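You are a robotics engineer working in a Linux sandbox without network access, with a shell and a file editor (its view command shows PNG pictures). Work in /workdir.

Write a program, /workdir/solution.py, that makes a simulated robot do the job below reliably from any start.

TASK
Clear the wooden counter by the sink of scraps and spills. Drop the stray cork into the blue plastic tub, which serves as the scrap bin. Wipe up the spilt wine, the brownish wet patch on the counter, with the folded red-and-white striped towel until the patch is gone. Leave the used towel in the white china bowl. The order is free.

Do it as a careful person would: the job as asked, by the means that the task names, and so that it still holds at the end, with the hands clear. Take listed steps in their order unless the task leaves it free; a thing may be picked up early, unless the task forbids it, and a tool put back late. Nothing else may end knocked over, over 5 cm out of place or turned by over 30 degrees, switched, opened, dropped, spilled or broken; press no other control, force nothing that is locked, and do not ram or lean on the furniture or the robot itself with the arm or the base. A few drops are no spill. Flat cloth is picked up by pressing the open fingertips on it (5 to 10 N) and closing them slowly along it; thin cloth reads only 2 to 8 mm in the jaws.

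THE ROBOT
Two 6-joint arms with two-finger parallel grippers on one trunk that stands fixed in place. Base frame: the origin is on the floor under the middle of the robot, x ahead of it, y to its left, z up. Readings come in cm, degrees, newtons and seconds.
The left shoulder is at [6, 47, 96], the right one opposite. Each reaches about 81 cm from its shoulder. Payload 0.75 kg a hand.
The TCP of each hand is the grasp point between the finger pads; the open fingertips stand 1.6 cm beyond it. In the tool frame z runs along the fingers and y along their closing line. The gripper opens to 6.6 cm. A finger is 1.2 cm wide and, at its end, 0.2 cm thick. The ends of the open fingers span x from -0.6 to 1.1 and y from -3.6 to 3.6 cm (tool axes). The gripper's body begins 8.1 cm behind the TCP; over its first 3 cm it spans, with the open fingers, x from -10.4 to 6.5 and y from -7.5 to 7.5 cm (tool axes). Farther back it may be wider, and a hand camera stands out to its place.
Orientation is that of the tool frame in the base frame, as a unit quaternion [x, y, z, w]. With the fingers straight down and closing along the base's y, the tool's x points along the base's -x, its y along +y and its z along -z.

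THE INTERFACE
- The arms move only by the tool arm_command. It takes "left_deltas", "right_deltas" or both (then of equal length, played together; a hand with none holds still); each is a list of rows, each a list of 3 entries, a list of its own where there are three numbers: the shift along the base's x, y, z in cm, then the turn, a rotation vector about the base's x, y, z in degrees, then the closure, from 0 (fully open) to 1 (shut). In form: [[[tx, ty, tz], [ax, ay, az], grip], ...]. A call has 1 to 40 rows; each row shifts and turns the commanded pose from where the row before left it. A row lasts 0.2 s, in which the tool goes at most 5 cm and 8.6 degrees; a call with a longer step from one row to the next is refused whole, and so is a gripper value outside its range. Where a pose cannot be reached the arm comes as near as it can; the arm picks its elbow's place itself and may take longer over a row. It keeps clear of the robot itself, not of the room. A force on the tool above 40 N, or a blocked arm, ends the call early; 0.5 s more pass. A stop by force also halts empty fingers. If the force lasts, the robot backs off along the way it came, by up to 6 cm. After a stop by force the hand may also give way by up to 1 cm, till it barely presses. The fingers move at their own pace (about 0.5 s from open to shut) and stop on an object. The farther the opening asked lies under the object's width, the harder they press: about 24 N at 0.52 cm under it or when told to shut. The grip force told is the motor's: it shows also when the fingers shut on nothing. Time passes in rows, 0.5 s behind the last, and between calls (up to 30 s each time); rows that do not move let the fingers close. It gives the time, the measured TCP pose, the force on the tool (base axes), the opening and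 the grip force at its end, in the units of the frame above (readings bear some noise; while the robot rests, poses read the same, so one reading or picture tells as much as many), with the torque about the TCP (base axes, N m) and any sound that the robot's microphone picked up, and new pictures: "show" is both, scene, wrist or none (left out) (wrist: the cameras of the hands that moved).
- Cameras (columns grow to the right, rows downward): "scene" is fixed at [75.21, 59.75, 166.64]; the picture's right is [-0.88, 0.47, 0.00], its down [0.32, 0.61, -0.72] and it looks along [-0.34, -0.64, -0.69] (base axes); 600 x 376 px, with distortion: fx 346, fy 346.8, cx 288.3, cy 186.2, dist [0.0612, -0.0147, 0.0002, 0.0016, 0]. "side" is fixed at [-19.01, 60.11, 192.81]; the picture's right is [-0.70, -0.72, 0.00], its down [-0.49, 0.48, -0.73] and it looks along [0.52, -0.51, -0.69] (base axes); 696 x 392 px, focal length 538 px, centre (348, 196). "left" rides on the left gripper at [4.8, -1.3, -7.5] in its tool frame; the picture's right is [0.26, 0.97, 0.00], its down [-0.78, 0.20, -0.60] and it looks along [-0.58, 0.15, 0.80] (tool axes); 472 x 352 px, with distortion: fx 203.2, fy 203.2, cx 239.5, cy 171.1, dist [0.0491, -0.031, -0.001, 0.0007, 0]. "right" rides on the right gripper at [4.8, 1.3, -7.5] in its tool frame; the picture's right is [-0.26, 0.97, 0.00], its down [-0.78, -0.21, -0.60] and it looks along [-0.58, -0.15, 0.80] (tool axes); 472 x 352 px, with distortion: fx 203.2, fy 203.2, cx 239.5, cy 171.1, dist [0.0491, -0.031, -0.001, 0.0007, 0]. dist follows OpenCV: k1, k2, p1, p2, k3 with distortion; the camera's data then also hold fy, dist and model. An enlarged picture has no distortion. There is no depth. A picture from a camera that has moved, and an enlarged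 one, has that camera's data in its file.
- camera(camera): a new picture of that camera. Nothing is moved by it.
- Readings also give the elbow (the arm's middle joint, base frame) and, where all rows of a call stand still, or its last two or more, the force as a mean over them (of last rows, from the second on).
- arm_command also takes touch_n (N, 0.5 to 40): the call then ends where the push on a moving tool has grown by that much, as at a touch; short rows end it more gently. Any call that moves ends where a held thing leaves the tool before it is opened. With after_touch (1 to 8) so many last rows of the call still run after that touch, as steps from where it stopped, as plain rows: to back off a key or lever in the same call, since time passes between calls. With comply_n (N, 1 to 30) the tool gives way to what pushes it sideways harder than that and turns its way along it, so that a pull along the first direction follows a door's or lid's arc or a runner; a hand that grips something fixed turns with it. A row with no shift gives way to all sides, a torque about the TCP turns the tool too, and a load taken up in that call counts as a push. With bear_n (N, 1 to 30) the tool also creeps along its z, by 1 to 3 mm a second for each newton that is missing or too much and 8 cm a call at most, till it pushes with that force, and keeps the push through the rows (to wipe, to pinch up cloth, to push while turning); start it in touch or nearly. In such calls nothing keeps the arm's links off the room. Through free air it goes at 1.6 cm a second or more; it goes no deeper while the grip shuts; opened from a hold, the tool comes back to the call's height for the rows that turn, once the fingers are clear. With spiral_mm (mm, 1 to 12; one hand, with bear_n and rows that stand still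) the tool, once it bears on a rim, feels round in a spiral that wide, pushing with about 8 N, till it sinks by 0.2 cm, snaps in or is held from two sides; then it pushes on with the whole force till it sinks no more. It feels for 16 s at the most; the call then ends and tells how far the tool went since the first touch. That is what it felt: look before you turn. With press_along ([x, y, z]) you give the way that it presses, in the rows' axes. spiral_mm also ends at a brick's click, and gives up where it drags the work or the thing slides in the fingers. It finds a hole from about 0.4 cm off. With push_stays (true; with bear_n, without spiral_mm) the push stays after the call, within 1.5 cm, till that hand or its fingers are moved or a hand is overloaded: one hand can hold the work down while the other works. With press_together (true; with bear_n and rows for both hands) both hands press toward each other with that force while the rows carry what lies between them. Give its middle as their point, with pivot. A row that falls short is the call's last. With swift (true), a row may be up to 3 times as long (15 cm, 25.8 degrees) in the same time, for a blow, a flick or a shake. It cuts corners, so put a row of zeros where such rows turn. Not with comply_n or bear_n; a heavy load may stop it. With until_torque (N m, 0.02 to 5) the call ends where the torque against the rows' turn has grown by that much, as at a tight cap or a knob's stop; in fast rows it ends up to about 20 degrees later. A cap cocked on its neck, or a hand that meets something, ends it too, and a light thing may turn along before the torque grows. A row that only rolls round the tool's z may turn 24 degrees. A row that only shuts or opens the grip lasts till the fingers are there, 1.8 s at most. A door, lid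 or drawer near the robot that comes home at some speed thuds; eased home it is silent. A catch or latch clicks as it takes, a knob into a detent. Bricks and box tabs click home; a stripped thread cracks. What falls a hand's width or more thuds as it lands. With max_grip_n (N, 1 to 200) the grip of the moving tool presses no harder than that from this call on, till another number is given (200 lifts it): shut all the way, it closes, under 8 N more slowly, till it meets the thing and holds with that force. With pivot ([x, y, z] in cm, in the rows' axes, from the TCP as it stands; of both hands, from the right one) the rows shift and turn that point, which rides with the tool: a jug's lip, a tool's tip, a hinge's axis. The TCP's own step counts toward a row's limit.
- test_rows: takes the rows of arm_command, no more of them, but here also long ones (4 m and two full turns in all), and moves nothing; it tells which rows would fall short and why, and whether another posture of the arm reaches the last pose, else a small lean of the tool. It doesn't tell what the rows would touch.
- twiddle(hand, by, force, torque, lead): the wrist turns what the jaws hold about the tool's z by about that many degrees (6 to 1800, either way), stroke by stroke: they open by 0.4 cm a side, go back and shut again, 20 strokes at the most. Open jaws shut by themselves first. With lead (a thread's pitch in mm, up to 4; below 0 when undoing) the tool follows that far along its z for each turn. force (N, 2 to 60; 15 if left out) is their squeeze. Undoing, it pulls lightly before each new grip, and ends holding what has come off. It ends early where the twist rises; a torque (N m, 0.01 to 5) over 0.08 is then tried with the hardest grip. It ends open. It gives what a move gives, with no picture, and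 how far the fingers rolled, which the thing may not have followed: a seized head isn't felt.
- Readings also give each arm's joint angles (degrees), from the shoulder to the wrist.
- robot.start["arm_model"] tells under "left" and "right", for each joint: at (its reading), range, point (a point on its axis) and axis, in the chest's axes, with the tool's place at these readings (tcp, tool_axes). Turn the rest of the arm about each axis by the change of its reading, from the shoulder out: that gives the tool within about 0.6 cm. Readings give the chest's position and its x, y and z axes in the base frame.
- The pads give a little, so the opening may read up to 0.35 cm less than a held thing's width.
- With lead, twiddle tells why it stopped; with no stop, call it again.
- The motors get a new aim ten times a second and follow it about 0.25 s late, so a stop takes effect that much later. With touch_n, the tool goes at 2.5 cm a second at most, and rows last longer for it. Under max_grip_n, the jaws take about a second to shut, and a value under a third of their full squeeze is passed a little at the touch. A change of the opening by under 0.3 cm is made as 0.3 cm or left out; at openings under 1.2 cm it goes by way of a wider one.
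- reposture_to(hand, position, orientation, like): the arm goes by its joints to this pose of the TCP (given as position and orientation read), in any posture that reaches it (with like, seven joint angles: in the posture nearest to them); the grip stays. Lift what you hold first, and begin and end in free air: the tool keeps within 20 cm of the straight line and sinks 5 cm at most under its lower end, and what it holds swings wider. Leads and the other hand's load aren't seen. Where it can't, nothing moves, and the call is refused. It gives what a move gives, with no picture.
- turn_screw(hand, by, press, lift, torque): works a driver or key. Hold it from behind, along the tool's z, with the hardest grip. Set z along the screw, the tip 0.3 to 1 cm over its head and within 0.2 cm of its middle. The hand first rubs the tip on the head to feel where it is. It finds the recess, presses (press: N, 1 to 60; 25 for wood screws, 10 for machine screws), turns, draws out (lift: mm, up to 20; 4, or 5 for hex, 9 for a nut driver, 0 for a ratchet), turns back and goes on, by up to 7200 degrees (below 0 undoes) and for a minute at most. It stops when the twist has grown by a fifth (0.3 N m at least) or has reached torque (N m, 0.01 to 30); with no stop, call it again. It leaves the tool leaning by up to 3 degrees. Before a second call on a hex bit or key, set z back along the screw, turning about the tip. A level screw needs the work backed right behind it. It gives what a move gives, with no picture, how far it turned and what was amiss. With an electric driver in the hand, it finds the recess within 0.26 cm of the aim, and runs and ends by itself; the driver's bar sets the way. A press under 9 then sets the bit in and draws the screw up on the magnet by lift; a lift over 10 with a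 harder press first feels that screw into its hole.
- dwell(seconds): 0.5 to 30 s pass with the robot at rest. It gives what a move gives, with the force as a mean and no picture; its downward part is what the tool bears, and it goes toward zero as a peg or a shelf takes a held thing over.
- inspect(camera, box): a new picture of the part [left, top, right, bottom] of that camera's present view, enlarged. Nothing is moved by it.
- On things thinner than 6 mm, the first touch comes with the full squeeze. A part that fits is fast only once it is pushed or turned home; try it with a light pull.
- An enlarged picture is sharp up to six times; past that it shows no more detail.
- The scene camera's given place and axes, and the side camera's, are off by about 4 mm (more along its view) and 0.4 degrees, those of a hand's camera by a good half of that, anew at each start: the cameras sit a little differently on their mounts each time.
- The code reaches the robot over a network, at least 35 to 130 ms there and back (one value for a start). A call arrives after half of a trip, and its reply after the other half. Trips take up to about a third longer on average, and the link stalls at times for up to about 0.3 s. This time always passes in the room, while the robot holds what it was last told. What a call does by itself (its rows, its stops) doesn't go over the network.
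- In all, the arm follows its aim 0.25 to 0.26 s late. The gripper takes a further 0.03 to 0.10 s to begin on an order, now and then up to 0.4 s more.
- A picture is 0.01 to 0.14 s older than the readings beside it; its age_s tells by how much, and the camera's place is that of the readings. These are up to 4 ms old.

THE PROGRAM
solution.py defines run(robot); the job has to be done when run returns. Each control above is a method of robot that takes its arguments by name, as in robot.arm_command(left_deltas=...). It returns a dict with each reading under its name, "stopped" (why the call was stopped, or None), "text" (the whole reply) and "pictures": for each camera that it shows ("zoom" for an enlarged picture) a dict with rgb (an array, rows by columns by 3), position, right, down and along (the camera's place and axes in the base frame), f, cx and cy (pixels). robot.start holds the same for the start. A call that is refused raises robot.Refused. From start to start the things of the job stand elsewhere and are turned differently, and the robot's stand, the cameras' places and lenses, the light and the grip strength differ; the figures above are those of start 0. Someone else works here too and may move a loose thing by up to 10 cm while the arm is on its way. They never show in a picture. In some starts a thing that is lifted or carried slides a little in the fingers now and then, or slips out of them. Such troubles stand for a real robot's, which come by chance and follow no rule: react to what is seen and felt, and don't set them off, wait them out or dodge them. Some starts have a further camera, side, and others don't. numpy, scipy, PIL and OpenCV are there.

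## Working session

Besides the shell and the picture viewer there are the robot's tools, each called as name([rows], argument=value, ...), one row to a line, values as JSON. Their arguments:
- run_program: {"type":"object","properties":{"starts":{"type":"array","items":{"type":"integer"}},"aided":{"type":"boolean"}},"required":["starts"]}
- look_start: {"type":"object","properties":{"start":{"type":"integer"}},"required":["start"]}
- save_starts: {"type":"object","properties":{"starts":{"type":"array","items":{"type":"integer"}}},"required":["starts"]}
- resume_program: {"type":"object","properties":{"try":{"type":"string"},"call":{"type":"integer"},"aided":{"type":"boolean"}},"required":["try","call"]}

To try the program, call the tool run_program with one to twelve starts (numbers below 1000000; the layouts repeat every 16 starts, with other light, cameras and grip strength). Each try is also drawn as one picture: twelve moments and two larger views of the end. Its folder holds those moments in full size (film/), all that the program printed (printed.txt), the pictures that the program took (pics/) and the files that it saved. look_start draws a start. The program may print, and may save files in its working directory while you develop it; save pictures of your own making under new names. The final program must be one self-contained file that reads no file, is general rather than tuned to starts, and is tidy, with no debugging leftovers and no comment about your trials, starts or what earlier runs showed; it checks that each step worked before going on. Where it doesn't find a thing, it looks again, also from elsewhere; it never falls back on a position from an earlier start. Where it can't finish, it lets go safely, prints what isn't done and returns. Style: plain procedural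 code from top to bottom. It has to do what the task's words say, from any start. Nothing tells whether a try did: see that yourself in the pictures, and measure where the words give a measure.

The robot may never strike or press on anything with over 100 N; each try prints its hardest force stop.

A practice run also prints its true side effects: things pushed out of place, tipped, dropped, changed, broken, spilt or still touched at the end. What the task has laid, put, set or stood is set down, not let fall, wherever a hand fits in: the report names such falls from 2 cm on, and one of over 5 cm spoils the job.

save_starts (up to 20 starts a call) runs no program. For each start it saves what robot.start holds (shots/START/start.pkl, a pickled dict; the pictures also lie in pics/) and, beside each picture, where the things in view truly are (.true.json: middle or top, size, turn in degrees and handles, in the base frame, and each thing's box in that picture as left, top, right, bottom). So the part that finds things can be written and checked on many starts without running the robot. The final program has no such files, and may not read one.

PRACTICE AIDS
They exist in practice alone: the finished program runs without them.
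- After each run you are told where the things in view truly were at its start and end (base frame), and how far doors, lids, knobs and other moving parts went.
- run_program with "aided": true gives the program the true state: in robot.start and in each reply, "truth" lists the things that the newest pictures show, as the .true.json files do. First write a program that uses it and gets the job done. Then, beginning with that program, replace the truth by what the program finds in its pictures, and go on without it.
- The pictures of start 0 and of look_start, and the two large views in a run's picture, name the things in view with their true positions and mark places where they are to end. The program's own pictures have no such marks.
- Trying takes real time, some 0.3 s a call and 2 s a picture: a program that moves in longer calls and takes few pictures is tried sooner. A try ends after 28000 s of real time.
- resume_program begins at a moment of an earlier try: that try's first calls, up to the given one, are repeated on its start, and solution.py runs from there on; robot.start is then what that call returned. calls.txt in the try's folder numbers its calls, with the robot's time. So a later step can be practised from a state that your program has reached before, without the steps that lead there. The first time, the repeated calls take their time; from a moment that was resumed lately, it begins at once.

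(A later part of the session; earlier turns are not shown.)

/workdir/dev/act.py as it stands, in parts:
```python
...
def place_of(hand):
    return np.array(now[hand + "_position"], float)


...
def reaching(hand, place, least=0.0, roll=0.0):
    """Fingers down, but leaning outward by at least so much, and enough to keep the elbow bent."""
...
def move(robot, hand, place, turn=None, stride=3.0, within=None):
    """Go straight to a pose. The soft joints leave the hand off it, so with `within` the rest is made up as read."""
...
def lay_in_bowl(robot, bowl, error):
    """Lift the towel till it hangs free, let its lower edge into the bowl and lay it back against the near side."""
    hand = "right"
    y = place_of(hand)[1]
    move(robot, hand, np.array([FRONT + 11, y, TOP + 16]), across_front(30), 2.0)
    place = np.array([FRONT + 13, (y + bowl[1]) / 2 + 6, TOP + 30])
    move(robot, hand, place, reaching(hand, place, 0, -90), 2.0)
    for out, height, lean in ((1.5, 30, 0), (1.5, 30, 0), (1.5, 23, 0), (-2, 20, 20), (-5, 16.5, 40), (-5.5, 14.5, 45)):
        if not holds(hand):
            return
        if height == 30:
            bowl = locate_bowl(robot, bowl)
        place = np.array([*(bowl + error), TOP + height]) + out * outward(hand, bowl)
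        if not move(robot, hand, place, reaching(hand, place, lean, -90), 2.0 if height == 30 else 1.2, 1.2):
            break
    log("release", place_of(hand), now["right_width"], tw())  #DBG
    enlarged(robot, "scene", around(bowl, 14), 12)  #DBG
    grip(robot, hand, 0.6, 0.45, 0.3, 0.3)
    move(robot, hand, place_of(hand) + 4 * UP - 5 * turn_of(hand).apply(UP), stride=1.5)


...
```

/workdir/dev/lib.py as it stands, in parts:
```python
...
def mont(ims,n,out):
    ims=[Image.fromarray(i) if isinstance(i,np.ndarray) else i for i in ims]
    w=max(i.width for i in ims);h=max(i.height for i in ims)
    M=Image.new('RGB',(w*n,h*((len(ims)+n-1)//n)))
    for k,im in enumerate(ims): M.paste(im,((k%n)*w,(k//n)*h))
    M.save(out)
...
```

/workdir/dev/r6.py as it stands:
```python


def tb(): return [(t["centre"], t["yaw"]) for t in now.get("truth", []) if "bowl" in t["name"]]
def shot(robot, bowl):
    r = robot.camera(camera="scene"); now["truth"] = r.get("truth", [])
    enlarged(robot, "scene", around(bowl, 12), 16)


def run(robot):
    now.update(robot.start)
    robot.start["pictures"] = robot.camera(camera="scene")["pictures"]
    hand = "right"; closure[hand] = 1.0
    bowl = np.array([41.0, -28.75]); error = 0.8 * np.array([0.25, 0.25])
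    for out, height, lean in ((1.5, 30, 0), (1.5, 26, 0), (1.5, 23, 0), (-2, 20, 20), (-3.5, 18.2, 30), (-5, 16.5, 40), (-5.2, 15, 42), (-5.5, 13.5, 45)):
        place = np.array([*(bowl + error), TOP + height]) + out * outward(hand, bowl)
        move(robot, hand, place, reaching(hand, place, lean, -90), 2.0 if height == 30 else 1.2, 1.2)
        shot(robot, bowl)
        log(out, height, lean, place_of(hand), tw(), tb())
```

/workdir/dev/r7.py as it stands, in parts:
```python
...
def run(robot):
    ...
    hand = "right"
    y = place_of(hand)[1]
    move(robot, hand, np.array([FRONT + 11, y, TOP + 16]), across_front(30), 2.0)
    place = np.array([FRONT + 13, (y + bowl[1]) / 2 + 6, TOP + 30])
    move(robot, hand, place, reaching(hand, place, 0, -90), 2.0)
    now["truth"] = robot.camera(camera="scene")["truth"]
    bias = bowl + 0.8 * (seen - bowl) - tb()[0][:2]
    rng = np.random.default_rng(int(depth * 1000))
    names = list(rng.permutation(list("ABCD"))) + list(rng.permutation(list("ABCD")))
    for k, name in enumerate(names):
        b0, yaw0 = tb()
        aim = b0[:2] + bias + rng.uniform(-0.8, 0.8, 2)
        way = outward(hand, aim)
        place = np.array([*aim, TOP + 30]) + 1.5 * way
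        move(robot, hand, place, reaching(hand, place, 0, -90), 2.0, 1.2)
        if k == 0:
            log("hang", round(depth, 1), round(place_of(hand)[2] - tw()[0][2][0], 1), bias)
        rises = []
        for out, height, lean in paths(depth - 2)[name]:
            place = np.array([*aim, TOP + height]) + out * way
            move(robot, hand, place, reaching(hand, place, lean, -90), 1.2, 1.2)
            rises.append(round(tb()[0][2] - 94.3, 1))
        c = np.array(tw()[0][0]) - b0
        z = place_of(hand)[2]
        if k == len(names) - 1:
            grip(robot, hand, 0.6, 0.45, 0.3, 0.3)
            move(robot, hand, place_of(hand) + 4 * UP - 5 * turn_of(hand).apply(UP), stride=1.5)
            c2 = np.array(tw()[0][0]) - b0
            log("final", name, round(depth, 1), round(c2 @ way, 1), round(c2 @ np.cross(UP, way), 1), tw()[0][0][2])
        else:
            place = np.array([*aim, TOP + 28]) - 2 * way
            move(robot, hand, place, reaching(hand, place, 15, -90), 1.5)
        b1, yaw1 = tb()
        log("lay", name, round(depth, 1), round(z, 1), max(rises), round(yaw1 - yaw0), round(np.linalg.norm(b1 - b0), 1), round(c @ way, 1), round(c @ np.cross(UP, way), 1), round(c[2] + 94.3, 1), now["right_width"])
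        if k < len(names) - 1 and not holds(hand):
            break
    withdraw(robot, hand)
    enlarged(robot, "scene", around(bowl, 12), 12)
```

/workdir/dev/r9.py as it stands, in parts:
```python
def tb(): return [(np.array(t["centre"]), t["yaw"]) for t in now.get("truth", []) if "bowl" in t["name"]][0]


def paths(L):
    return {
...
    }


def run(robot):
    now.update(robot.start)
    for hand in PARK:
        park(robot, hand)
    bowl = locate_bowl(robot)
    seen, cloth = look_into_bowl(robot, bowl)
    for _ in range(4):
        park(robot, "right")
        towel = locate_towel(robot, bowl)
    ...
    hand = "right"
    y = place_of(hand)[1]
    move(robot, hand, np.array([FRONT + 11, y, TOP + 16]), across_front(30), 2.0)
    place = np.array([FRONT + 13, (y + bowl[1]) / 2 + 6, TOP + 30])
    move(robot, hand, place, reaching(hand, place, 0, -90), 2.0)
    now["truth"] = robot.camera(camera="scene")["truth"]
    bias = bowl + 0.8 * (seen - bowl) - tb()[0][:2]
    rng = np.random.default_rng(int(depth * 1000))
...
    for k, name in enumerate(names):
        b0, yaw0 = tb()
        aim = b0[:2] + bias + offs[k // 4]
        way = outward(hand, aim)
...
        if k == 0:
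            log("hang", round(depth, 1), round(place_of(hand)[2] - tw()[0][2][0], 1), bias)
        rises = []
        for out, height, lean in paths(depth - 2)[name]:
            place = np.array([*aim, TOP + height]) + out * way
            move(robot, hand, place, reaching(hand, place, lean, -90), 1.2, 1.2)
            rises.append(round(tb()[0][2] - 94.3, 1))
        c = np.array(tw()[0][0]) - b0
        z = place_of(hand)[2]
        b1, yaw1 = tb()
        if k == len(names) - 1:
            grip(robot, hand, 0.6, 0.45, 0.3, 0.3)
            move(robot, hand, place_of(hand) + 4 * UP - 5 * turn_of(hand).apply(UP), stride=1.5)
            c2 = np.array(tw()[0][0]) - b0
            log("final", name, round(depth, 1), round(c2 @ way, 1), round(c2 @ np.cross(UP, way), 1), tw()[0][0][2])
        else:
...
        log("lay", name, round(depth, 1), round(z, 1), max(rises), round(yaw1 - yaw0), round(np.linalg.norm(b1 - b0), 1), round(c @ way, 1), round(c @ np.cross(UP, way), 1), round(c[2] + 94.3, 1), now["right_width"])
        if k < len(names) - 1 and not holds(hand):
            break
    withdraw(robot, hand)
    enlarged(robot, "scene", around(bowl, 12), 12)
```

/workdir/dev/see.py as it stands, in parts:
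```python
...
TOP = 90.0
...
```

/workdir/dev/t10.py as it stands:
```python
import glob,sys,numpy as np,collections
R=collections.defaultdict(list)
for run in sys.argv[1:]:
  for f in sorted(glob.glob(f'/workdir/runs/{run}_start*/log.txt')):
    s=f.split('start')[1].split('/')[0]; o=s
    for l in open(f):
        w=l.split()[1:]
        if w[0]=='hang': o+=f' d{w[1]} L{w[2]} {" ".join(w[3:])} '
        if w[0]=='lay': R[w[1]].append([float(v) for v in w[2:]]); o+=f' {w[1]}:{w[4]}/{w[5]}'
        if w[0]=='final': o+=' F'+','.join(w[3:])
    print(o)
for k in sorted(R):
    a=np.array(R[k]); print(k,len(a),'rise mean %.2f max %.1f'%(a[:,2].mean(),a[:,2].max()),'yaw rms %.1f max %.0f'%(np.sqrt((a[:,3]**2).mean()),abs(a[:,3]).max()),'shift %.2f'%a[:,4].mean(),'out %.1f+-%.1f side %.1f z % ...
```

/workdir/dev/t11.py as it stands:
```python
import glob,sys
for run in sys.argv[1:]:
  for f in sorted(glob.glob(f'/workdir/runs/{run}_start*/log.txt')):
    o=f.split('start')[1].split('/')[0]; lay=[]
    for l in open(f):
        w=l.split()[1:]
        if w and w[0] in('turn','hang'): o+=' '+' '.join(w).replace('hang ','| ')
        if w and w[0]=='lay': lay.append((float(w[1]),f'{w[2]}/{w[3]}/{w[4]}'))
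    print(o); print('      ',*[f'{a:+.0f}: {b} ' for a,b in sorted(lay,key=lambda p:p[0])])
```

run_program(starts=[2022,2027,2016,2017,2021,2004,2007,2008,2010,2012,2015,2019], aided=true)

```text
start 2022: the program ran to its end; ended at 197 s after 144 calls; force stops 0; side effects: white bowl was pushed out of place; clean towel is still touched; picture: runs/036_start2022/film.png
truly, at the start (base frame, cm): cork middle [41.0, 24.3, 91.3], turned -104.0 degrees; food tub middle [68.9, 12.3, 94.0], turned -137.0 degrees; folded tea towel middle [44.5, -7.2, 90.8], turned 123.0 degrees; china bowl middle [42.0, -30.0, 94.3], turned -90.0 degrees
truly, at the end (base frame, cm): cork middle [41.0, 24.3, 91.3], turned -104.0 degrees; food tub middle [68.9, 12.3, 94.0], turned -137.0 degrees; folded tea towel middle [40.8, -37.3, 111.1], turned 98.0 degrees; china bowl middle [40.3, -29.6, 94.3], turned -125.0 degrees; bagged parcel middle [63.4, -43.4, 98.0], turned -90.0 degrees; bagged parcel middle [70.3, -17.4, 98.0], turned -90.0 degrees

start 2027: the program ran to its end; ended at 191 s after 140 calls; force stops 0; side effects: clean towel is still touched; picture: runs/036_start2027/film.png
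truly, at the start (base frame, cm): cork middle [33.7, 8.9, 91.3], turned 117.0 degrees; food tub middle [66.3, 19.9, 94.0], turned 5.0 degrees; folded tea towel middle [39.5, -10.6, 90.8], turned 139.0 degrees; china bowl middle [40.0, -36.9, 94.3], turned -90.0 degrees
truly, at the end (base frame, cm): cork middle [33.7, 8.9, 91.3], turned 117.0 degrees; food tub middle [66.3, 19.9, 94.0], turned 5.0 degrees; folded tea towel middle [40.1, -38.7, 108.3], turned 123.0 degrees; china bowl middle [38.9, -34.9, 94.3], turned -88.0 degrees; bagged parcel middle [61.4, -50.3, 98.0], turned -90.0 degrees; bagged parcel middle [68.3, -24.3, 98.0], turned -90.0 degrees

start 2016: the program ran to its end; ended at 175 s after 132 calls; force stops 0; side effects: clean towel is still touched; picture: runs/036_start2016/film.png
truly, at the start (base frame, cm): cork middle [55.1, 32.9, 91.3], turned -58.0 degrees; food tub middle [74.5, 21.7, 94.0], turned -111.0 degrees; folded tea towel middle [40.7, 1.2, 90.8], turned -33.0 degrees; china bowl middle [43.7, -25.0, 94.3], turned -90.0 degrees; bagged parcel middle [65.1, -38.3, 98.0], turned -90.0 degrees
truly, at the end (base frame, cm): cork middle [55.1, 32.9, 91.3], turned -58.0 degrees; food tub middle [74.5, 21.7, 94.0], turned -111.0 degrees; folded tea towel middle [38.4, -22.3, 109.9], turned -22.0 degrees; china bowl middle [43.8, -24.4, 94.3], turned -87.0 degrees; bagged parcel middle [65.1, -38.3, 98.0], turned -90.0 degrees; bagged parcel middle [72.0, -12.4, 98.0], turned -90.0 degrees

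start 2017: the program ran to its end; ended at 181 s after 136 calls; force stops 0; side effects: clean towel is still touched; clean towel was laid on the spill, not wiped over it; picture: runs/036_start2017/film.png
truly, at the start (base frame, cm): cork middle [43.0, 13.6, 91.3], turned 167.0 degrees; food tub middle [73.5, 24.6, 94.0], turned 67.0 degrees; folded tea towel middle [38.6, -4.9, 90.8], turned -36.0 degrees; china bowl middle [40.0, -28.4, 94.3], turned -90.0 degrees
truly, at the end (base frame, cm): cork middle [43.0, 13.6, 91.3], turned 167.0 degrees; food tub middle [73.5, 24.6, 94.0], turned 67.0 degrees; folded tea towel middle [39.2, -32.5, 104.0], turned -55.0 degrees; china bowl middle [40.0, -28.4, 94.3], turned -90.0 degrees; bagged parcel middle [61.4, -41.7, 98.0], turned -90.0 degrees; bagged parcel middle [68.3, -15.8, 98.0], turned -90.0 degrees

start 2021: the program ran to its end; ended at 195 s after 140 calls; force stops 0; side effects: clean towel is still touched; picture: runs/036_start2021/film.png
truly, at the start (base frame, cm): cork middle [44.7, 7.8, 91.3], turned 88.0 degrees; food tub middle [65.7, 14.1, 94.0], turned 107.0 degrees; folded tea towel middle [42.3, -14.1, 90.8], turned 89.0 degrees; china bowl middle [40.0, -37.0, 94.3], turned -90.0 degrees
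truly, at the end (base frame, cm): cork middle [44.7, 7.8, 91.3], turned 88.0 degrees; food tub middle [65.7, 14.1, 94.0], turned 107.0 degrees; folded tea towel middle [38.3, -40.3, 110.2], turned 41.0 degrees; china bowl middle [39.7, -37.0, 94.3], turned -63.0 degrees; bagged parcel middle [61.4, -50.4, 98.0], turned -90.0 degrees; bagged parcel middle [68.3, -24.4, 98.0], turned -90.0 degrees

start 2004: the program ran to its end; ended at 181 s after 130 calls; force stops 0; side effects: clean towel is still touched; picture: runs/036_start2004/film.png
truly, at the start (base frame, cm): cork middle [40.5, 18.3, 91.3], turned 179.0 degrees; food tub middle [70.6, 11.2, 94.0], turned 149.0 degrees; folded tea towel middle [39.3, -7.7, 90.8], turned -95.0 degrees; china bowl middle [41.2, -35.0, 94.3], turned -90.0 degrees
truly, at the end (base frame, cm): cork middle [40.5, 18.3, 91.3], turned 179.0 degrees; food tub middle [70.6, 11.2, 94.0], turned 149.0 degrees; folded tea towel middle [36.8, -30.4, 110.5], turned -69.0 degrees; china bowl middle [41.5, -35.3, 94.3], turned -102.0 degrees; bagged parcel middle [62.6, -48.4, 98.0], turned -90.0 degrees; bagged parcel middle [69.5, -22.4, 98.0], turned -90.0 degrees

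start 2007: the program ran to its end; ended at 187 s after 138 calls; force stops 0; side effects: clean towel is still touched; picture: runs/036_start2007/film.png
truly, at the start (base frame, cm): cork middle [36.1, 20.1, 91.3], turned -48.0 degrees; food tub middle [69.8, 15.5, 94.0], turned 75.0 degrees; folded tea towel middle [38.5, -13.1, 90.8], turned 65.0 degrees; china bowl middle [40.0, -35.8, 94.3], turned -90.0 degrees
truly, at the end (base frame, cm): cork middle [36.1, 20.1, 91.3], turned -48.0 degrees; food tub middle [69.8, 15.5, 94.0], turned 75.0 degrees; folded tea towel middle [39.1, -38.4, 110.3], turned 142.0 degrees; china bowl middle [40.0, -34.9, 94.3], turned -96.0 degrees; bagged parcel middle [61.4, -49.2, 98.0], turned -90.0 degrees; bagged parcel middle [68.3, -23.2, 98.0], turned -90.0 degrees

start 2008: the program ran to its end; ended at 201 s after 138 calls; force stops 0; side effects: clean towel is still touched; picture: runs/036_start2008/film.png
truly, at the start (base frame, cm): cork middle [38.3, 23.4, 91.3], turned 162.0 degrees; food tub middle [74.7, 18.6, 94.0], turned 133.0 degrees; folded tea towel middle [41.0, -12.2, 90.8], turned 79.0 degrees; china bowl middle [39.1, -35.0, 94.3], turned -90.0 degrees
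truly, at the end (base frame, cm): cork middle [38.3, 23.4, 91.3], turned 162.0 degrees; food tub middle [74.7, 18.6, 94.0], turned 133.0 degrees; folded tea towel middle [34.8, -32.4, 109.1], turned 164.0 degrees; china bowl middle [39.2, -34.6, 94.3], turned -79.0 degrees; bagged parcel middle [60.5, -48.4, 98.0], turned -90.0 degrees; bagged parcel middle [67.4, -22.4, 98.0], turned -90.0 degrees

start 2010: the program ran to its end; ended at 179 s after 127 calls; force stops 0; side effects: clean towel is still touched; picture: runs/036_start2010/film.png
truly, at the start (base frame, cm): cork middle [55.9, 23.9, 91.3], turned -88.0 degrees; food tub middle [67.7, 8.6, 94.0], turned -154.0 degrees; folded tea towel middle [39.7, -6.3, 90.8], turned -57.0 degrees; china bowl middle [40.0, -32.9, 94.3], turned -90.0 degrees; bagged parcel middle [61.4, -46.2, 98.0], turned -90.0 degrees
truly, at the end (base frame, cm): cork middle [55.9, 23.9, 91.3], turned -88.0 degrees; food tub middle [67.7, 8.6, 94.0], turned -154.0 degrees; folded tea towel middle [38.6, -34.1, 111.2], turned -50.0 degrees; china bowl middle [40.6, -32.8, 94.3], turned -95.0 degrees; bagged parcel middle [61.4, -46.2, 98.0], turned -90.0 degrees; bagged parcel middle [68.3, -20.3, 98.0], turned -90.0 degrees

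start 2012: the program ran to its end; ended at 200 s after 145 calls; force stops 0; side effects: clean towel is still touched; clean towel was laid on the spill, not wiped over it; picture: runs/036_start2012/film.png
truly, at the start (base frame, cm): cork middle [51.5, 33.9, 91.3], turned -67.0 degrees; food tub middle [73.7, 26.1, 94.0], turned -166.0 degrees; folded tea towel middle [43.4, 2.2, 90.8], turned -69.0 degrees; china bowl middle [41.6, -25.0, 94.3], turned -90.0 degrees; bagged parcel middle [63.0, -38.3, 98.0], turned -90.0 degrees
truly, at the end (base frame, cm): cork middle [51.5, 33.9, 91.3], turned -67.0 degrees; food tub middle [73.7, 26.1, 94.0], turned -166.0 degrees; folded tea towel middle [37.6, -23.0, 110.9], turned -79.0 degrees; china bowl middle [42.0, -24.9, 94.3], turned -49.0 degrees; bagged parcel middle [63.0, -38.3, 98.0], turned -90.0 degrees; bagged parcel middle [69.9, -12.4, 98.0], turned -90.0 degrees

start 2015: the program ran to its end; ended at 168 s after 129 calls; force stops 0; side effects: clean towel is still touched; picture: runs/036_start2015/film.png
truly, at the start (base frame, cm): cork middle [36.5, 26.7, 91.3], turned 4.0 degrees; food tub middle [71.6, 21.7, 94.0], turned 95.0 degrees; folded tea towel middle [38.2, -2.5, 90.8], turned 130.0 degrees; china bowl middle [42.9, -30.0, 94.3], turned -90.0 degrees; bagged parcel middle [64.3, -43.3, 98.0], turned -90.0 degrees
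truly, at the end (base frame, cm): cork middle [36.5, 26.7, 91.3], turned 4.0 degrees; food tub middle [71.6, 21.7, 94.0], turned 95.0 degrees; folded tea towel middle [43.5, -35.7, 108.6], turned 140.0 degrees; china bowl middle [42.7, -29.8, 94.3], turned -88.0 degrees; bagged parcel middle [64.3, -43.3, 98.0], turned -90.0 degrees; bagged parcel middle [71.2, -17.4, 98.0], turned -90.0 degrees

start 2019: the program ran to its end; ended at 205 s after 143 calls; force stops 0; side effects: clean towel is still touched; picture: runs/036_start2019/film.png
truly, at the start (base frame, cm): cork middle [41.6, 13.6, 91.3], turned -131.0 degrees; food tub middle [69.5, 15.7, 94.0], turned -16.0 degrees; folded tea towel middle [43.1, -8.5, 90.8], turned 93.0 degrees; china bowl middle [40.0, -36.8, 94.3], turned -90.0 degrees
truly, at the end (base frame, cm): cork middle [41.6, 13.6, 91.3], turned -131.0 degrees; food tub middle [69.5, 15.7, 94.0], turned -16.0 degrees; folded tea towel middle [36.1, -34.6, 110.1], turned 118.0 degrees; china bowl middle [40.2, -37.0, 94.3], turned -90.0 degrees; bagged parcel middle [61.4, -50.2, 98.0], turned -90.0 degrees; bagged parcel middle [68.3, -24.2, 98.0], turned -90.0 degrees
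```

```bash
cd /workdir && python3 dev/t11.py 036
```

```text
2004 turn -6 -11 0 | skew -5 foot 0.4 mid 0.0 true mid 0.5 hangs 2.8 to bowl 2.4
       -4: 0.0/0/0.0  -2: 0.0/-7/0.6  +0: 0.0/0/0.0  +0: 0.0/-4/0.2  +2: 0.0/1/0.1  +4: 0.4/-2/0.2 
2007 turn -19 0 0 | skew -20 foot 4.1 mid 2.0 true mid 2.8 hangs 3.2 to bowl 1.9
       -4: 0.0/-5/0.4  -2: 0.0/-1/0.0  +0: 0.0/3/0.2  +0: 0.1/3/0.2  +2: 0.1/-6/0.4  +4: 0.0/0/0.0 
2008 turn -9 21 2 | skew -5 foot 3.9 mid 4.0 true mid 4.2 hangs 0.1 to bowl -0.4
       -4: 0.0/-1/0.0  -2: 0.0/0/0.0  +0: 0.0/0/0.0  +0: 0.0/0/0.0  +2: 0.0/0/0.0  +4: 0.2/12/0.4 
2010 turn 33 44 5 | skew 39 foot -0.3 mid -0.1 true mid 0.3 hangs 2.0 to bowl 0.3
       -4: 0.0/-11/0.7  -2: 0.0/0/0.0  +0: 0.0/0/0.0  +0: 0.0/0/0.0  +2: 0.0/-1/0.1  +4: 0.0/7/0.4 
2012 turn 24 -11 -1 | skew 30 foot -1.4 mid -0.2 true mid -1.3 hangs -1.0 to bowl -0.5
       -4: 0.2/4/0.5  -2: 0.0/1/0.0  +0: 0.0/31/0.5  +0: 0.0/1/0.0  +2: 0.0/0/0.0  +4: 0.0/4/0.2 
2015 turn 41 27 4 | skew 44 foot 0.5 mid -0.0 true mid 0.4 hangs 1.0 to bowl 0.1
       -4: 0.8/0/0.0  -2: 0.0/0/0.0  +0: 0.0/2/0.1  +0: 0.0/1/0.1  +2: 0.0/0/0.0  +4: 0.0/-1/0.0 
2016 turn -33 20 3 | skew -29 foot 3.6 mid 1.7 true mid 1.4 hangs -0.7 to bowl -0.6
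       -4: 0.0/0/0.0  -2: 0.0/0/0.0  +0: 0.0/0/0.0  +0: 0.0/0/0.0  +2: 0.0/1/0.0  +4: 0.6/2/0.6 
2017 turn -36 -43 -6 | skew -41 foot 0.8 mid 0.0 true mid -0.0 hangs 0.5 to bowl -0.9
       -4: 0.5/0/0.1  -2: 0.0/0/0.0  +0: 0.0/0/0.0  +0: 0.0/0/0.0  +2: 0.0/0/0.0  +4: 0.7/0/0.1 
2019 turn 2 -20 0 | skew 7 foot 0.2 mid -0.0 true mid -0.8 hangs -0.6 to bowl -1.2
       -4: 0.0/0/0.0  -2: 0.0/0/0.0  +0: 0.0/-1/0.1  +0: 0.1/-2/0.1  +2: 0.5/2/0.1  +4: 0.0/1/0.1 
2021 turn 0 -20 -3 | skew 2 foot 0.3 mid 0.0 true mid -0.5 hangs -2.9 to bowl -1.4
       -4: 0.1/17/1.3  -2: 0.0/0/0.1  +0: 0.0/0/0.0  +0: 0.0/0/0.0  +2: 0.0/13/1.0  +4: 0.3/-3/0.1 
2022 turn 33 -21 -2 | skew 39 foot -2.4 mid -1.9 true mid -3.2 hangs -3.0 to bowl -1.4
       -4: 0.0/4/0.3  -2: 0.3/-6/0.4  +0: 0.0/0/0.0  +0: 0.0/0/0.1  +2: 0.2/-25/1.7  +4: 0.7/-8/0.6 
2027 turn -34 11 2 | skew -29 foot 2.4 mid 0.6 true mid 0.0 hangs -0.0 to bowl 0.6
       -4: 0.1/14/0.9  -2: 0.0/-3/0.3  +0: 0.0/-10/0.7  +0: 0.0/-27/2.0  +2: 0.0/13/0.8  +4: 0.8/15/1.1 
```

```bash
cd /workdir && python3 - <<'E'
s=open('dev/r7.py').read()
a=s.index('def paths(L):'); b=s.index('def run(robot):')
s=s[:a]+'''def paths(L):
    return {
        "A": ((1.5, 24, 0), (-2, 20, 20), (-5, 16.5, 40), (-5.5, 14, 45)),
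        "G": ((-5, 24, 45), (-5, 19, 45), (-5, 16.5, 45), (-5, 14, 45)),
        "H": ((-3, 24, 35), (-3, 19, 35), (-3, 16.5, 35), (-3, 14, 35)),
        "F": ((0, 24, 0), (0, 19, 0), (0, 16.5, 0), (0, 14, 0)),
    }


'''+s[b:]
s=s.replace('''names = list(rng.permutation(list("ABCD"))) + list(rng.permutation(list("ABCD")))''','''names = [n for _ in range(3) for n in rng.permutation(list("AGHF"))]
    offs = [np.array([rng.uniform(-1, 1), s]) for s in (-2.0, 2.0, 0.0)]''')
s=s.replace("+ bias + rng.uniform(-0.8, 0.8, 2)","+ bias + offs[k // 4]")
s=s.replace('''        place = np.array([*aim, TOP + 30]) + 1.5 * way
        move(robot, hand, place, reaching(hand, place, 0, -90), 2.0, 1.2)''','''        out0, _, lean0 = paths(0)[name][0]
        place = np.array([*aim, TOP + 29]) + out0 * way
        move(robot, hand, place, reaching(hand, place, lean0, -90), 2.0, 1.0)''')
s=s.replace('''        z = place_of(hand)[2]
''','''        z = place_of(hand)[2]
        b1, yaw1 = tb()
''')
s=s.replace('''            place = np.array([*aim, TOP + 28]) - 2 * way
            move(robot, hand, place, reaching(hand, place, 15, -90), 1.5)
        b1, yaw1 = tb()
''','''            move(robot, hand, np.array([*place_of(hand)[:2], TOP + 29]), None, 1.5)
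''')
open('dev/r9.py','w').write(s)
E
cat dev/see.py dev/act.py dev/r9.py > solution.py; python3 -c "import ast;ast.parse(open('/workdir/solution.py').read())"
```

```text
(no output)
```

run_program(starts=[2022,2027,2016,2017,2021,2004,2007,2008,2010,2012,2028,2023], aided=true)

```text
start 2022: the program ran to its end; ended at 264 s after 201 calls; force stops 0; side effects: clean towel was laid on the spill, not wiped over it; picture: runs/037_start2022/film.png
truly, at the start (base frame, cm): cork middle [41.0, 24.3, 91.3], turned -104.0 degrees; food tub middle [68.9, 12.3, 94.0], turned -137.0 degrees; folded tea towel middle [44.5, -7.2, 90.8], turned 123.0 degrees; china bowl middle [42.0, -30.0, 94.3], turned -90.0 degrees
truly, at the end (base frame, cm): cork middle [41.0, 24.3, 91.3], turned -104.0 degrees; food tub middle [68.9, 12.3, 94.0], turned -137.0 degrees; folded tea towel middle [40.6, -33.1, 96.9], turned 157.0 degrees; china bowl middle [39.8, -29.6, 94.3], turned -107.0 degrees

start 2027: the program ran to its end; ended at 243 s after 191 calls; force stops 0; side effects: clean towel was laid on the spill, not wiped over it; picture: runs/037_start2027/film.png
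truly, at the start (base frame, cm): cork middle [33.7, 8.9, 91.3], turned 117.0 degrees; food tub middle [66.3, 19.9, 94.0], turned 5.0 degrees; folded tea towel middle [39.5, -10.6, 90.8], turned 139.0 degrees; china bowl middle [40.0, -36.9, 94.3], turned -90.0 degrees
truly, at the end (base frame, cm): cork middle [33.7, 8.9, 91.3], turned 117.0 degrees; food tub middle [66.3, 19.9, 94.0], turned 5.0 degrees; folded tea towel middle [38.5, -36.4, 95.3], turned 154.0 degrees; china bowl middle [38.1, -36.1, 94.3], turned -101.0 degrees

start 2016: the program ran to its end; ended at 222 s after 176 calls; force stops 1, the hardest at 40 N; side effects: white bowl was pushed out of place; picture: runs/037_start2016/film.png
truly, at the start (base frame, cm): cork middle [55.1, 32.9, 91.3], turned -58.0 degrees; food tub middle [74.5, 21.7, 94.0], turned -111.0 degrees; folded tea towel middle [40.7, 1.2, 90.8], turned -33.0 degrees; china bowl middle [43.7, -25.0, 94.3], turned -90.0 degrees; bagged parcel middle [65.1, -38.3, 98.0], turned -90.0 degrees
truly, at the end (base frame, cm): cork middle [55.1, 32.9, 91.3], turned -58.0 degrees; food tub middle [74.5, 21.7, 94.0], turned -111.0 degrees; folded tea towel middle [38.0, -24.9, 96.2], turned 36.0 degrees; china bowl middle [40.5, -24.9, 94.3], turned -39.0 degrees

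start 2017: the program ran to its end; ended at 219 s after 171 calls; force stops 0; side effects: clean towel was laid on the spill, not wiped over it; picture: runs/037_start2017/film.png
truly, at the start (base frame, cm): cork middle [43.0, 13.6, 91.3], turned 167.0 degrees; food tub middle [73.5, 24.6, 94.0], turned 67.0 degrees; folded tea towel middle [38.6, -4.9, 90.8], turned -36.0 degrees; china bowl middle [40.0, -28.4, 94.3], turned -90.0 degrees
truly, at the end (base frame, cm): cork middle [43.0, 13.6, 91.3], turned 167.0 degrees; food tub middle [73.5, 24.6, 94.0], turned 67.0 degrees; folded tea towel middle [39.3, -29.7, 95.0], turned 21.0 degrees; china bowl middle [39.9, -28.3, 94.3], turned -84.0 degrees

start 2021: the program ran to its end; ended at 262 s after 199 calls; force stops 0; side effects: none; picture: runs/037_start2021/film.png
truly, at the start (base frame, cm): cork middle [44.7, 7.8, 91.3], turned 88.0 degrees; food tub middle [65.7, 14.1, 94.0], turned 107.0 degrees; folded tea towel middle [42.3, -14.1, 90.8], turned 89.0 degrees; china bowl middle [40.0, -37.0, 94.3], turned -90.0 degrees
truly, at the end (base frame, cm): cork middle [44.7, 7.8, 91.3], turned 88.0 degrees; food tub middle [65.7, 14.1, 94.0], turned 107.0 degrees; folded tea towel middle [38.6, -36.9, 96.5], turned 85.0 degrees; china bowl middle [41.4, -37.5, 94.3], turned -68.0 degrees

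start 2004: the program ran to its end; ended at 227 s after 169 calls; force stops 0; side effects: none; picture: runs/037_start2004/film.png
truly, at the start (base frame, cm): cork middle [40.5, 18.3, 91.3], turned 179.0 degrees; food tub middle [70.6, 11.2, 94.0], turned 149.0 degrees; folded tea towel middle [39.3, -7.7, 90.8], turned -95.0 degrees; china bowl middle [41.2, -35.0, 94.3], turned -90.0 degrees
truly, at the end (base frame, cm): cork middle [40.5, 18.3, 91.3], turned 179.0 degrees; food tub middle [70.6, 11.2, 94.0], turned 149.0 degrees; folded tea towel middle [40.2, -32.4, 97.3], turned -72.0 degrees; china bowl middle [40.5, -34.6, 94.3], turned -130.0 degrees

start 2007: the program ran to its end; ended at 239 s after 184 calls; force stops 0; side effects: none; picture: runs/037_start2007/film.png
truly, at the start (base frame, cm): cork middle [36.1, 20.1, 91.3], turned -48.0 degrees; food tub middle [69.8, 15.5, 94.0], turned 75.0 degrees; folded tea towel middle [38.5, -13.1, 90.8], turned 65.0 degrees; china bowl middle [40.0, -35.8, 94.3], turned -90.0 degrees
truly, at the end (base frame, cm): cork middle [36.1, 20.1, 91.3], turned -48.0 degrees; food tub middle [69.8, 15.5, 94.0], turned 75.0 degrees; folded tea towel middle [38.6, -35.1, 95.6], turned 112.0 degrees; china bowl middle [40.1, -35.4, 94.3], turned -88.0 degrees

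start 2008: the program ran to its end; ended at 258 s after 189 calls; force stops 0; side effects: none; picture: runs/037_start2008/film.png
truly, at the start (base frame, cm): cork middle [38.3, 23.4, 91.3], turned 162.0 degrees; food tub middle [74.7, 18.6, 94.0], turned 133.0 degrees; folded tea towel middle [41.0, -12.2, 90.8], turned 79.0 degrees; china bowl middle [39.1, -35.0, 94.3], turned -90.0 degrees
truly, at the end (base frame, cm): cork middle [38.3, 23.4, 91.3], turned 162.0 degrees; food tub middle [74.7, 18.6, 94.0], turned 133.0 degrees; folded tea towel middle [37.3, -36.0, 94.9], turned 94.0 degrees; china bowl middle [38.8, -35.1, 94.3], turned -98.0 degrees

start 2010: the program ran to its end; ended at 231 s after 176 calls; force stops 0; side effects: clean towel was laid on the spill, not wiped over it; picture: runs/037_start2010/film.png
truly, at the start (base frame, cm): cork middle [55.9, 23.9, 91.3], turned -88.0 degrees; food tub middle [67.7, 8.6, 94.0], turned -154.0 degrees; folded tea towel middle [39.7, -6.3, 90.8], turned -57.0 degrees; china bowl middle [40.0, -32.9, 94.3], turned -90.0 degrees; bagged parcel middle [61.4, -46.2, 98.0], turned -90.0 degrees
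truly, at the end (base frame, cm): cork middle [55.9, 23.9, 91.3], turned -88.0 degrees; food tub middle [67.7, 8.6, 94.0], turned -154.0 degrees; folded tea towel middle [40.3, -32.2, 95.9], turned 51.0 degrees; china bowl middle [40.6, -33.3, 94.3], turned -98.0 degrees

start 2012: the program ran to its end; ended at 230 s after 175 calls; force stops 0; side effects: white bowl was pushed out of place; picture: runs/037_start2012/film.png
truly, at the start (base frame, cm): cork middle [51.5, 33.9, 91.3], turned -67.0 degrees; food tub middle [73.7, 26.1, 94.0], turned -166.0 degrees; folded tea towel middle [43.4, 2.2, 90.8], turned -69.0 degrees; china bowl middle [41.6, -25.0, 94.3], turned -90.0 degrees; bagged parcel middle [63.0, -38.3, 98.0], turned -90.0 degrees
truly, at the end (base frame, cm): cork middle [51.5, 33.9, 91.3], turned -67.0 degrees; food tub middle [73.7, 26.1, 94.0], turned -166.0 degrees; folded tea towel middle [38.3, -26.7, 95.5], turned -19.0 degrees; china bowl middle [40.0, -25.9, 94.3], turned -138.0 degrees

start 2028: the program ran to its end; ended at 257 s after 189 calls; force stops 0; side effects: clean towel was laid on the spill, not wiped over it; picture: runs/037_start2028/film.png
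truly, at the start (base frame, cm): cork middle [51.5, 33.9, 91.3], turned -67.0 degrees; food tub middle [73.7, 26.1, 94.0], turned -166.0 degrees; folded tea towel middle [43.4, 2.2, 90.8], turned -69.0 degrees; china bowl middle [41.6, -25.0, 94.3], turned -90.0 degrees; bagged parcel middle [63.0, -38.3, 98.0], turned -90.0 degrees
truly, at the end (base frame, cm): cork middle [51.5, 33.9, 91.3], turned -67.0 degrees; food tub middle [73.7, 26.1, 94.0], turned -166.0 degrees; folded tea towel middle [41.2, -25.0, 95.5], turned -38.0 degrees; china bowl middle [42.8, -25.0, 94.3], turned -80.0 degrees

start 2023: the program ran to its end; ended at 252 s after 184 calls; force stops 0; side effects: none; picture: runs/037_start2023/film.png
truly, at the start (base frame, cm): cork middle [36.1, 20.1, 91.3], turned -48.0 degrees; food tub middle [69.8, 15.5, 94.0], turned 75.0 degrees; folded tea towel middle [38.5, -13.1, 90.8], turned 65.0 degrees; china bowl middle [40.0, -35.8, 94.3], turned -90.0 degrees
truly, at the end (base frame, cm): cork middle [36.1, 20.1, 91.3], turned -48.0 degrees; food tub middle [69.8, 15.5, 94.0], turned 75.0 degrees; folded tea towel middle [38.5, -35.8, 96.9], turned 99.0 degrees; china bowl middle [40.1, -35.7, 94.3], turned -94.0 degrees
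```

```bash
cd /workdir && python3 dev/t10.py 037
```

```text
2004 d17.6 L15.9 [ 0.4 -0.2]  G:0.0/0 F:0.0/-5 H:0.0/-4 A:0.0/0 F:0.0/0 A:0.0/-1 G:0.0/0 H:0.0/0 G:0.0/-15 H:0.0/0 A:0.0/-7 F0.1,2.4,97.3 F:0.5/-8
2007 d20.0 L18.6 [ 1. -1.]  F:0.0/-2 H:0.0/0 A:0.0/0 G:0.0/0 A:0.1/0 F:0.0/0 H:0.0/1 G:0.0/0 F:0.0/0 A:0.0/0 H:0.0/0 F-1.3,0.7,95.6 G:0.0/0
2008 d18.3 L18.2 [-0.6 -0.6]  F:0.0/0 A:0.6/-11 H:0.0/-2 G:0.0/0 F:0.0/0 H:0.0/0 G:0.0/0 A:0.0/0 G:0.0/0 A:0.0/0 F:0.0/0 F-1.7,-0.3,94.9 H:0.0/0
2010 d21.4 L14.6 [ 0.6 -1.2]  G:0.0/-7 F:0.0/1 A:0.0/2 H:0.0/0 G:0.0/0 A:0.0/0 H:0.9/-2 F:0.1/0 H:0.1/-1 F:0.3/0 G:0.0/0 F-0.1,1.2,95.9 A:0.3/-3
2012 d20.0 L18.4 [-1. 0.4]  F:0.1/0 H:0.0/0 A:0.0/0 G:0.8/-4 A:0.0/-7 F:0.0/-2 H:1.0/-2 G:1.0/3 F:0.0/0 A:0.0/0 H:0.0/1 F-1.9,0.3,95.5 G:0.0/0
2016 d21.4 L16.3 [-0.5 0.2]  G:0.1/8 F:0.0/12 A:0.0/0 H:0.1/16 G:0.1/-10 A:0.2/2 H:0.0/-1 F:0.9/2 H:0.3/25 F:1.0/-23 G:0.0/0 F-2.1,1.4,96.2 A:0.0/0
2017 d21.3 L18.1 [ 0.1 -1.2]  A:0.0/3 G:0.0/1 H:0.0/0 F:0.0/0 H:0.0/1 F:0.1/2 G:0.0/0 A:0.0/0 G:0.0/0 F:0.0/0 A:0.0/0 F-1.1,-0.9,95.0 H:0.1/0
2021 d16.3 L18.1 [-1.9 1. ]  A:0.0/0 G:0.0/0 H:0.0/0 F:0.0/0 F:0.2/23 H:0.0/0 G:0.0/0 A:0.0/0 A:0.0/0 F:0.0/0 H:0.0/0 F-2.5,1.4,96.5 G:0.0/0
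2022 d20.6 L17.6 [-0.8 1.4]  H:0.0/0 G:0.0/0 F:0.0/1 A:0.0/0 H:1.3/-11 F:0.0/11 G:0.5/-10 A:0.4/-1 G:0.1/0 H:0.0/0 F:0.0/0 F-1.6,-3.9,96.9 A:0.0/18
2023 d20.3 L18.2 [ 0.8 -0.4]  G:0.0/0 F:0.0/0 A:0.0/-1 H:0.0/-1 F:0.0/0 G:0.0/0 A:0.0/0 H:0.0/-1 A:0.0/0 H:0.0/0 F:0.0/0 F-1.6,0.4,96.9 G:0.0/0
2027 d21.3 L19.5 [0.4 1.2]  A:0.0/0 G:0.0/0 H:0.0/0 F:0.0/0 H:0.0/0 F:0.0/-7 G:0.0/2 A:0.0/0 G:0.0/-6 F:0.1/0 A:0.0/0 F0.3,-0.4,95.3 H:0.0/0
2028 d20.0 L19.2 [-0.6 -0.4]  F:0.1/-1 H:0.0/0 A:0.0/-1 G:0.0/0 A:0.0/0 F:0.0/5 H:0.4/4 G:0.0/0 F:0.0/0 A:0.0/1 H:0.0/1 F-1.2,0.9,95.5 G:0.0/1
A 36 rise mean 0.04 max 0.6 yaw rms 4.0 max 18 shift 0.16 out -1.5+-1.3 side 0.5 z 99.3
F 36 rise mean 0.09 max 1.0 yaw rms 6.5 max 23 shift 0.34 out 0.4+-1.3 side 0.8 z 98.9
G 36 rise mean 0.07 max 1.0 yaw rms 4.1 max 15 shift 0.20 out -1.1+-1.3 side 0.5 z 98.9
H 36 rise mean 0.12 max 1.3 yaw rms 5.4 max 25 shift 0.34 out -0.2+-1.4 side 0.6 z 98.7
```

```bash
cd /workdir && sed -e 's/bowl = np.array(\[41.0, -28.75\]); error = 0.8 \* np.array(\[0.25, 0.25\])/bowl = np.array([41.0, -36.5]); error = 0.8 * np.array([-0.75, 1.0])/' -e 's/in ((1.5, 30, 0).*/in ((1.5, 30, 0), (1.5, 23, 0), (-0.2, 21.5, 10), (-2, 20, 20), (-3.5, 18.2, 30), (-5, 16.5, 40), (-5.3, 15.4, 42), (-5.5, 14.5, 45)):/' -e 's/2.0 if height == 30 else 1.2, 1.2)/2.0 if height == 30 else 1.2, 0.9)/' dev/r6.py > dev/r6b.py && cat dev/see.py dev/act.py dev/r6b.py > solution.py && tail -9 solution.py
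```

```text
    now.update(robot.start)
    robot.start["pictures"] = robot.camera(camera="scene")["pictures"]
    hand = "right"; closure[hand] = 1.0
    bowl = np.array([41.0, -36.5]); error = 0.8 * np.array([-0.75, 1.0])
    for out, height, lean in ((1.5, 30, 0), (1.5, 23, 0), (-0.2, 21.5, 10), (-2, 20, 20), (-3.5, 18.2, 30), (-5, 16.5, 40), (-5.3, 15.4, 42), (-5.5, 14.5, 45)):
        place = np.array([*(bowl + error), TOP + height]) + out * outward(hand, bowl)
        move(robot, hand, place, reaching(hand, place, lean, -90), 2.0 if height == 30 else 1.2, 0.9)
        shot(robot, bowl)
        log(out, height, lean, place_of(hand), tw(), tb())
```

resume_program(try="035_start2027", call=157, aided=true)

```text
start 2027: the program ran to its end; ended at 225 s after 30 calls; force stops 0; side effects: clean towel is still touched; picture: runs/038_start2027/film.png
truly, at the start (base frame, cm): cork middle [33.7, 8.9, 91.3], turned 117.0 degrees; food tub middle [66.3, 19.9, 94.0], turned 5.0 degrees; folded tea towel middle [39.5, -10.6, 90.8], turned 139.0 degrees; china bowl middle [40.0, -36.9, 94.3], turned -90.0 degrees
truly, at the end (base frame, cm): cork middle [68.0, 18.3, 91.6], turned -88.0 degrees; food tub middle [66.3, 19.9, 94.0], turned 5.0 degrees; folded tea towel middle [37.2, -34.5, 98.2], turned 173.0 degrees; china bowl middle [40.0, -36.9, 94.3], turned -90.0 degrees; bagged parcel middle [61.4, -50.3, 98.0], turned -90.0 degrees; bagged parcel middle [68.3, -24.3, 98.0], turned -90.0 degrees
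truly, parts that move: cold tap turns from 0 (shut) to 90 (open) degrees: 0 at the start, 0 to 0 on the way, 0 at the end; hot tap turns from 0 (shut) to 90 (open) degrees: 0 at the start, 0 to 0 on the way, 0 at the end
```

```bash
cd /workdir && cat runs/038_start2027/log.txt; python3 - <<'E'
import sys,glob
sys.path.insert(0,'dev')
from lib import mont
from PIL import Image
ims=[Image.open(f).convert('RGB') for f in sorted(glob.glob('runs/038_start2027/pics/*_zoom.png'))[-8:]]
ims=[i.resize((400,int(400*i.height/i.width))) for i in ims]
mont(ims,4,'dev/m1.png')
E
```

```text
 212.3 1.5 30 0 [ 41.9 -35.5 120.1] [([40.9, -36.5, 112.1], 161.0, [101.8, 122.5])] [([40.0, -36.9, 94.3], -90.0)]
 215.0 1.5 23 0 [ 41.7 -35.2 112.8] [([39.3, -35.3, 105.0], 152.0, [94.8, 115.3])] [([40.0, -36.9, 94.3], -90.0)]
 216.9 -0.2 21.5 10 [ 40.1 -35.7 111.5] [([39.1, -35.7, 103.7], 165.0, [93.3, 114.0])] [([40.0, -36.9, 94.3], -90.0)]
 218.8 -2 20 20 [ 38.4 -36.4 110. ] [([37.9, -35.4, 102.2], 145.0, [91.9, 112.5])] [([40.0, -36.9, 94.3], -90.0)]
 220.7 -3.5 18.2 30 [ 37.  -36.7 108.3] [([37.3, -34.6, 100.7], 132.0, [90.8, 110.6])] [([40.0, -36.9, 94.3], -90.0)]
 222.7 -5 16.5 40 [ 35.5 -37.1 106.6] [([37.0, -35.7, 99.2], 162.0, [89.6, 108.8])] [([40.0, -36.9, 94.3], -90.0)]
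 223.6 -5.3 15.4 42 [ 35.3 -37.2 106. ] [([37.2, -35.0, 98.7], 167.0, [89.2, 108.2])] [([40.0, -36.9, 94.3], -90.0)]
 224.6 -5.5 14.5 45 [ 35.2 -37.3 105.3] [([37.2, -34.5, 98.2], 173.0, [88.9, 107.4])] [([40.0, -36.9, 94.3], -90.0)]
```

View /workdir/dev/m1.png

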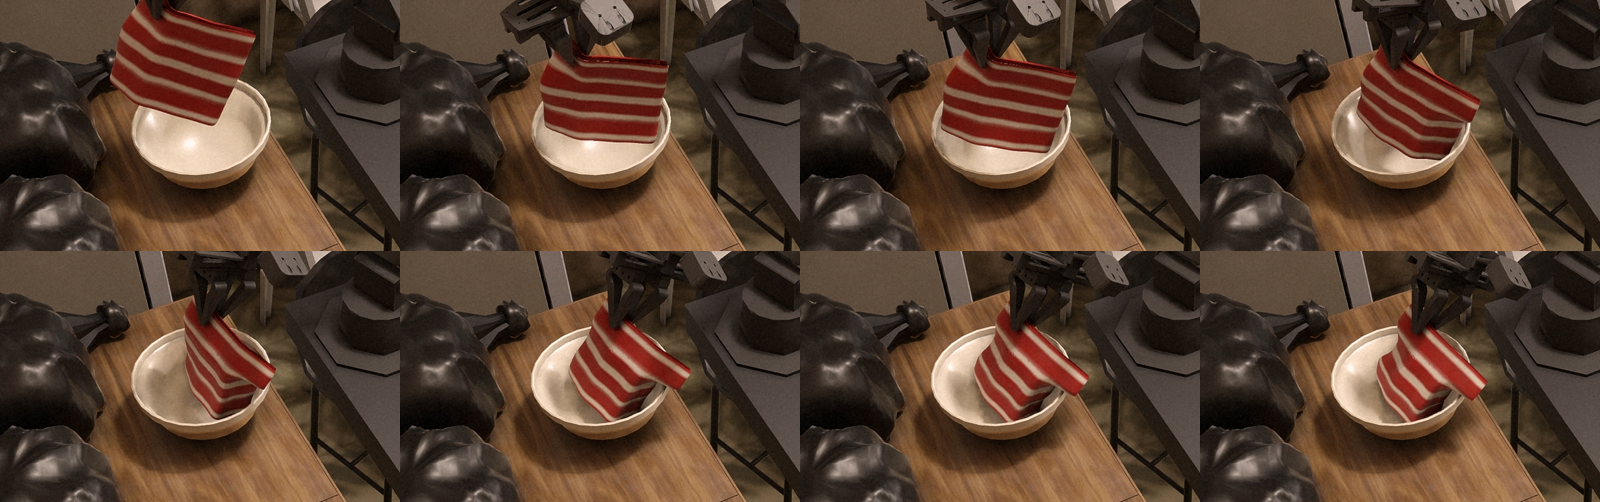

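```bash
cd /workdir && python3 - <<'E'
s=open('dev/r9.py').read()
a=s.index('def paths(L):'); b=s.index('def run(robot):')
s=s[:a]+'''def paths(L):
    return {n: ((1.5, 24, 0), (-2, 20, 20), (-5, 16.5, 40), (-5.5, 13.5, 45)) for n in "AS"}


'''+s[b:]
s=s.replace('''names = [n for _ in range(3) for n in rng.permutation(list("AGHF"))]
    offs = [np.array([rng.uniform(-1, 1), s]) for s in (-2.0, 2.0, 0.0)]''','''names = [n for _ in range(6) for n in rng.permutation(list("AS"))]
    offs = [np.array([rng.uniform(-1, 1.5), s]) for s in rng.permutation([-3, -2.0, -0.7, 0.7, 2.0, 3])]''')
s=s.replace("offs[k // 4]","offs[k // 2]")
s=s.replace('''-90), 1.2, 1.2)
            rises.append(round(tb()[0][2] - 94.3, 1))''','''-90), 1.2 if name == "A" else 0.35, 1.2)
            rises.append(round(tb()[0][2] - 94.3, 1)); yaws.append(round(tb()[1] - yaw0))''')
s=s.replace("        rises = []\n","        rises = []; yaws = []\n")
s=s.replace('''now["right_width"])
        if k <''','''now["right_width"], *yaws)
        if k <''')
open('dev/r10.py','w').write(s)
t=open('dev/t10.py').read()
t+="    if a.shape[1]>9: print('   yaw rms by waypoint',np.sqrt((a[:,9:]**2).mean(0)).round(1),'max',abs(a[:,9:]).max(0),'n>10',(abs(a[:,9:])>10).sum(0),'z',a[:,1].mean().round(1))\n"
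open('dev/t10.py','w').write(t)
E
cat dev/see.py dev/act.py dev/r10.py > solution.py; python3 -c "import ast;ast.parse(open('/workdir/solution.py').read())"
```

```text
(no output)
```

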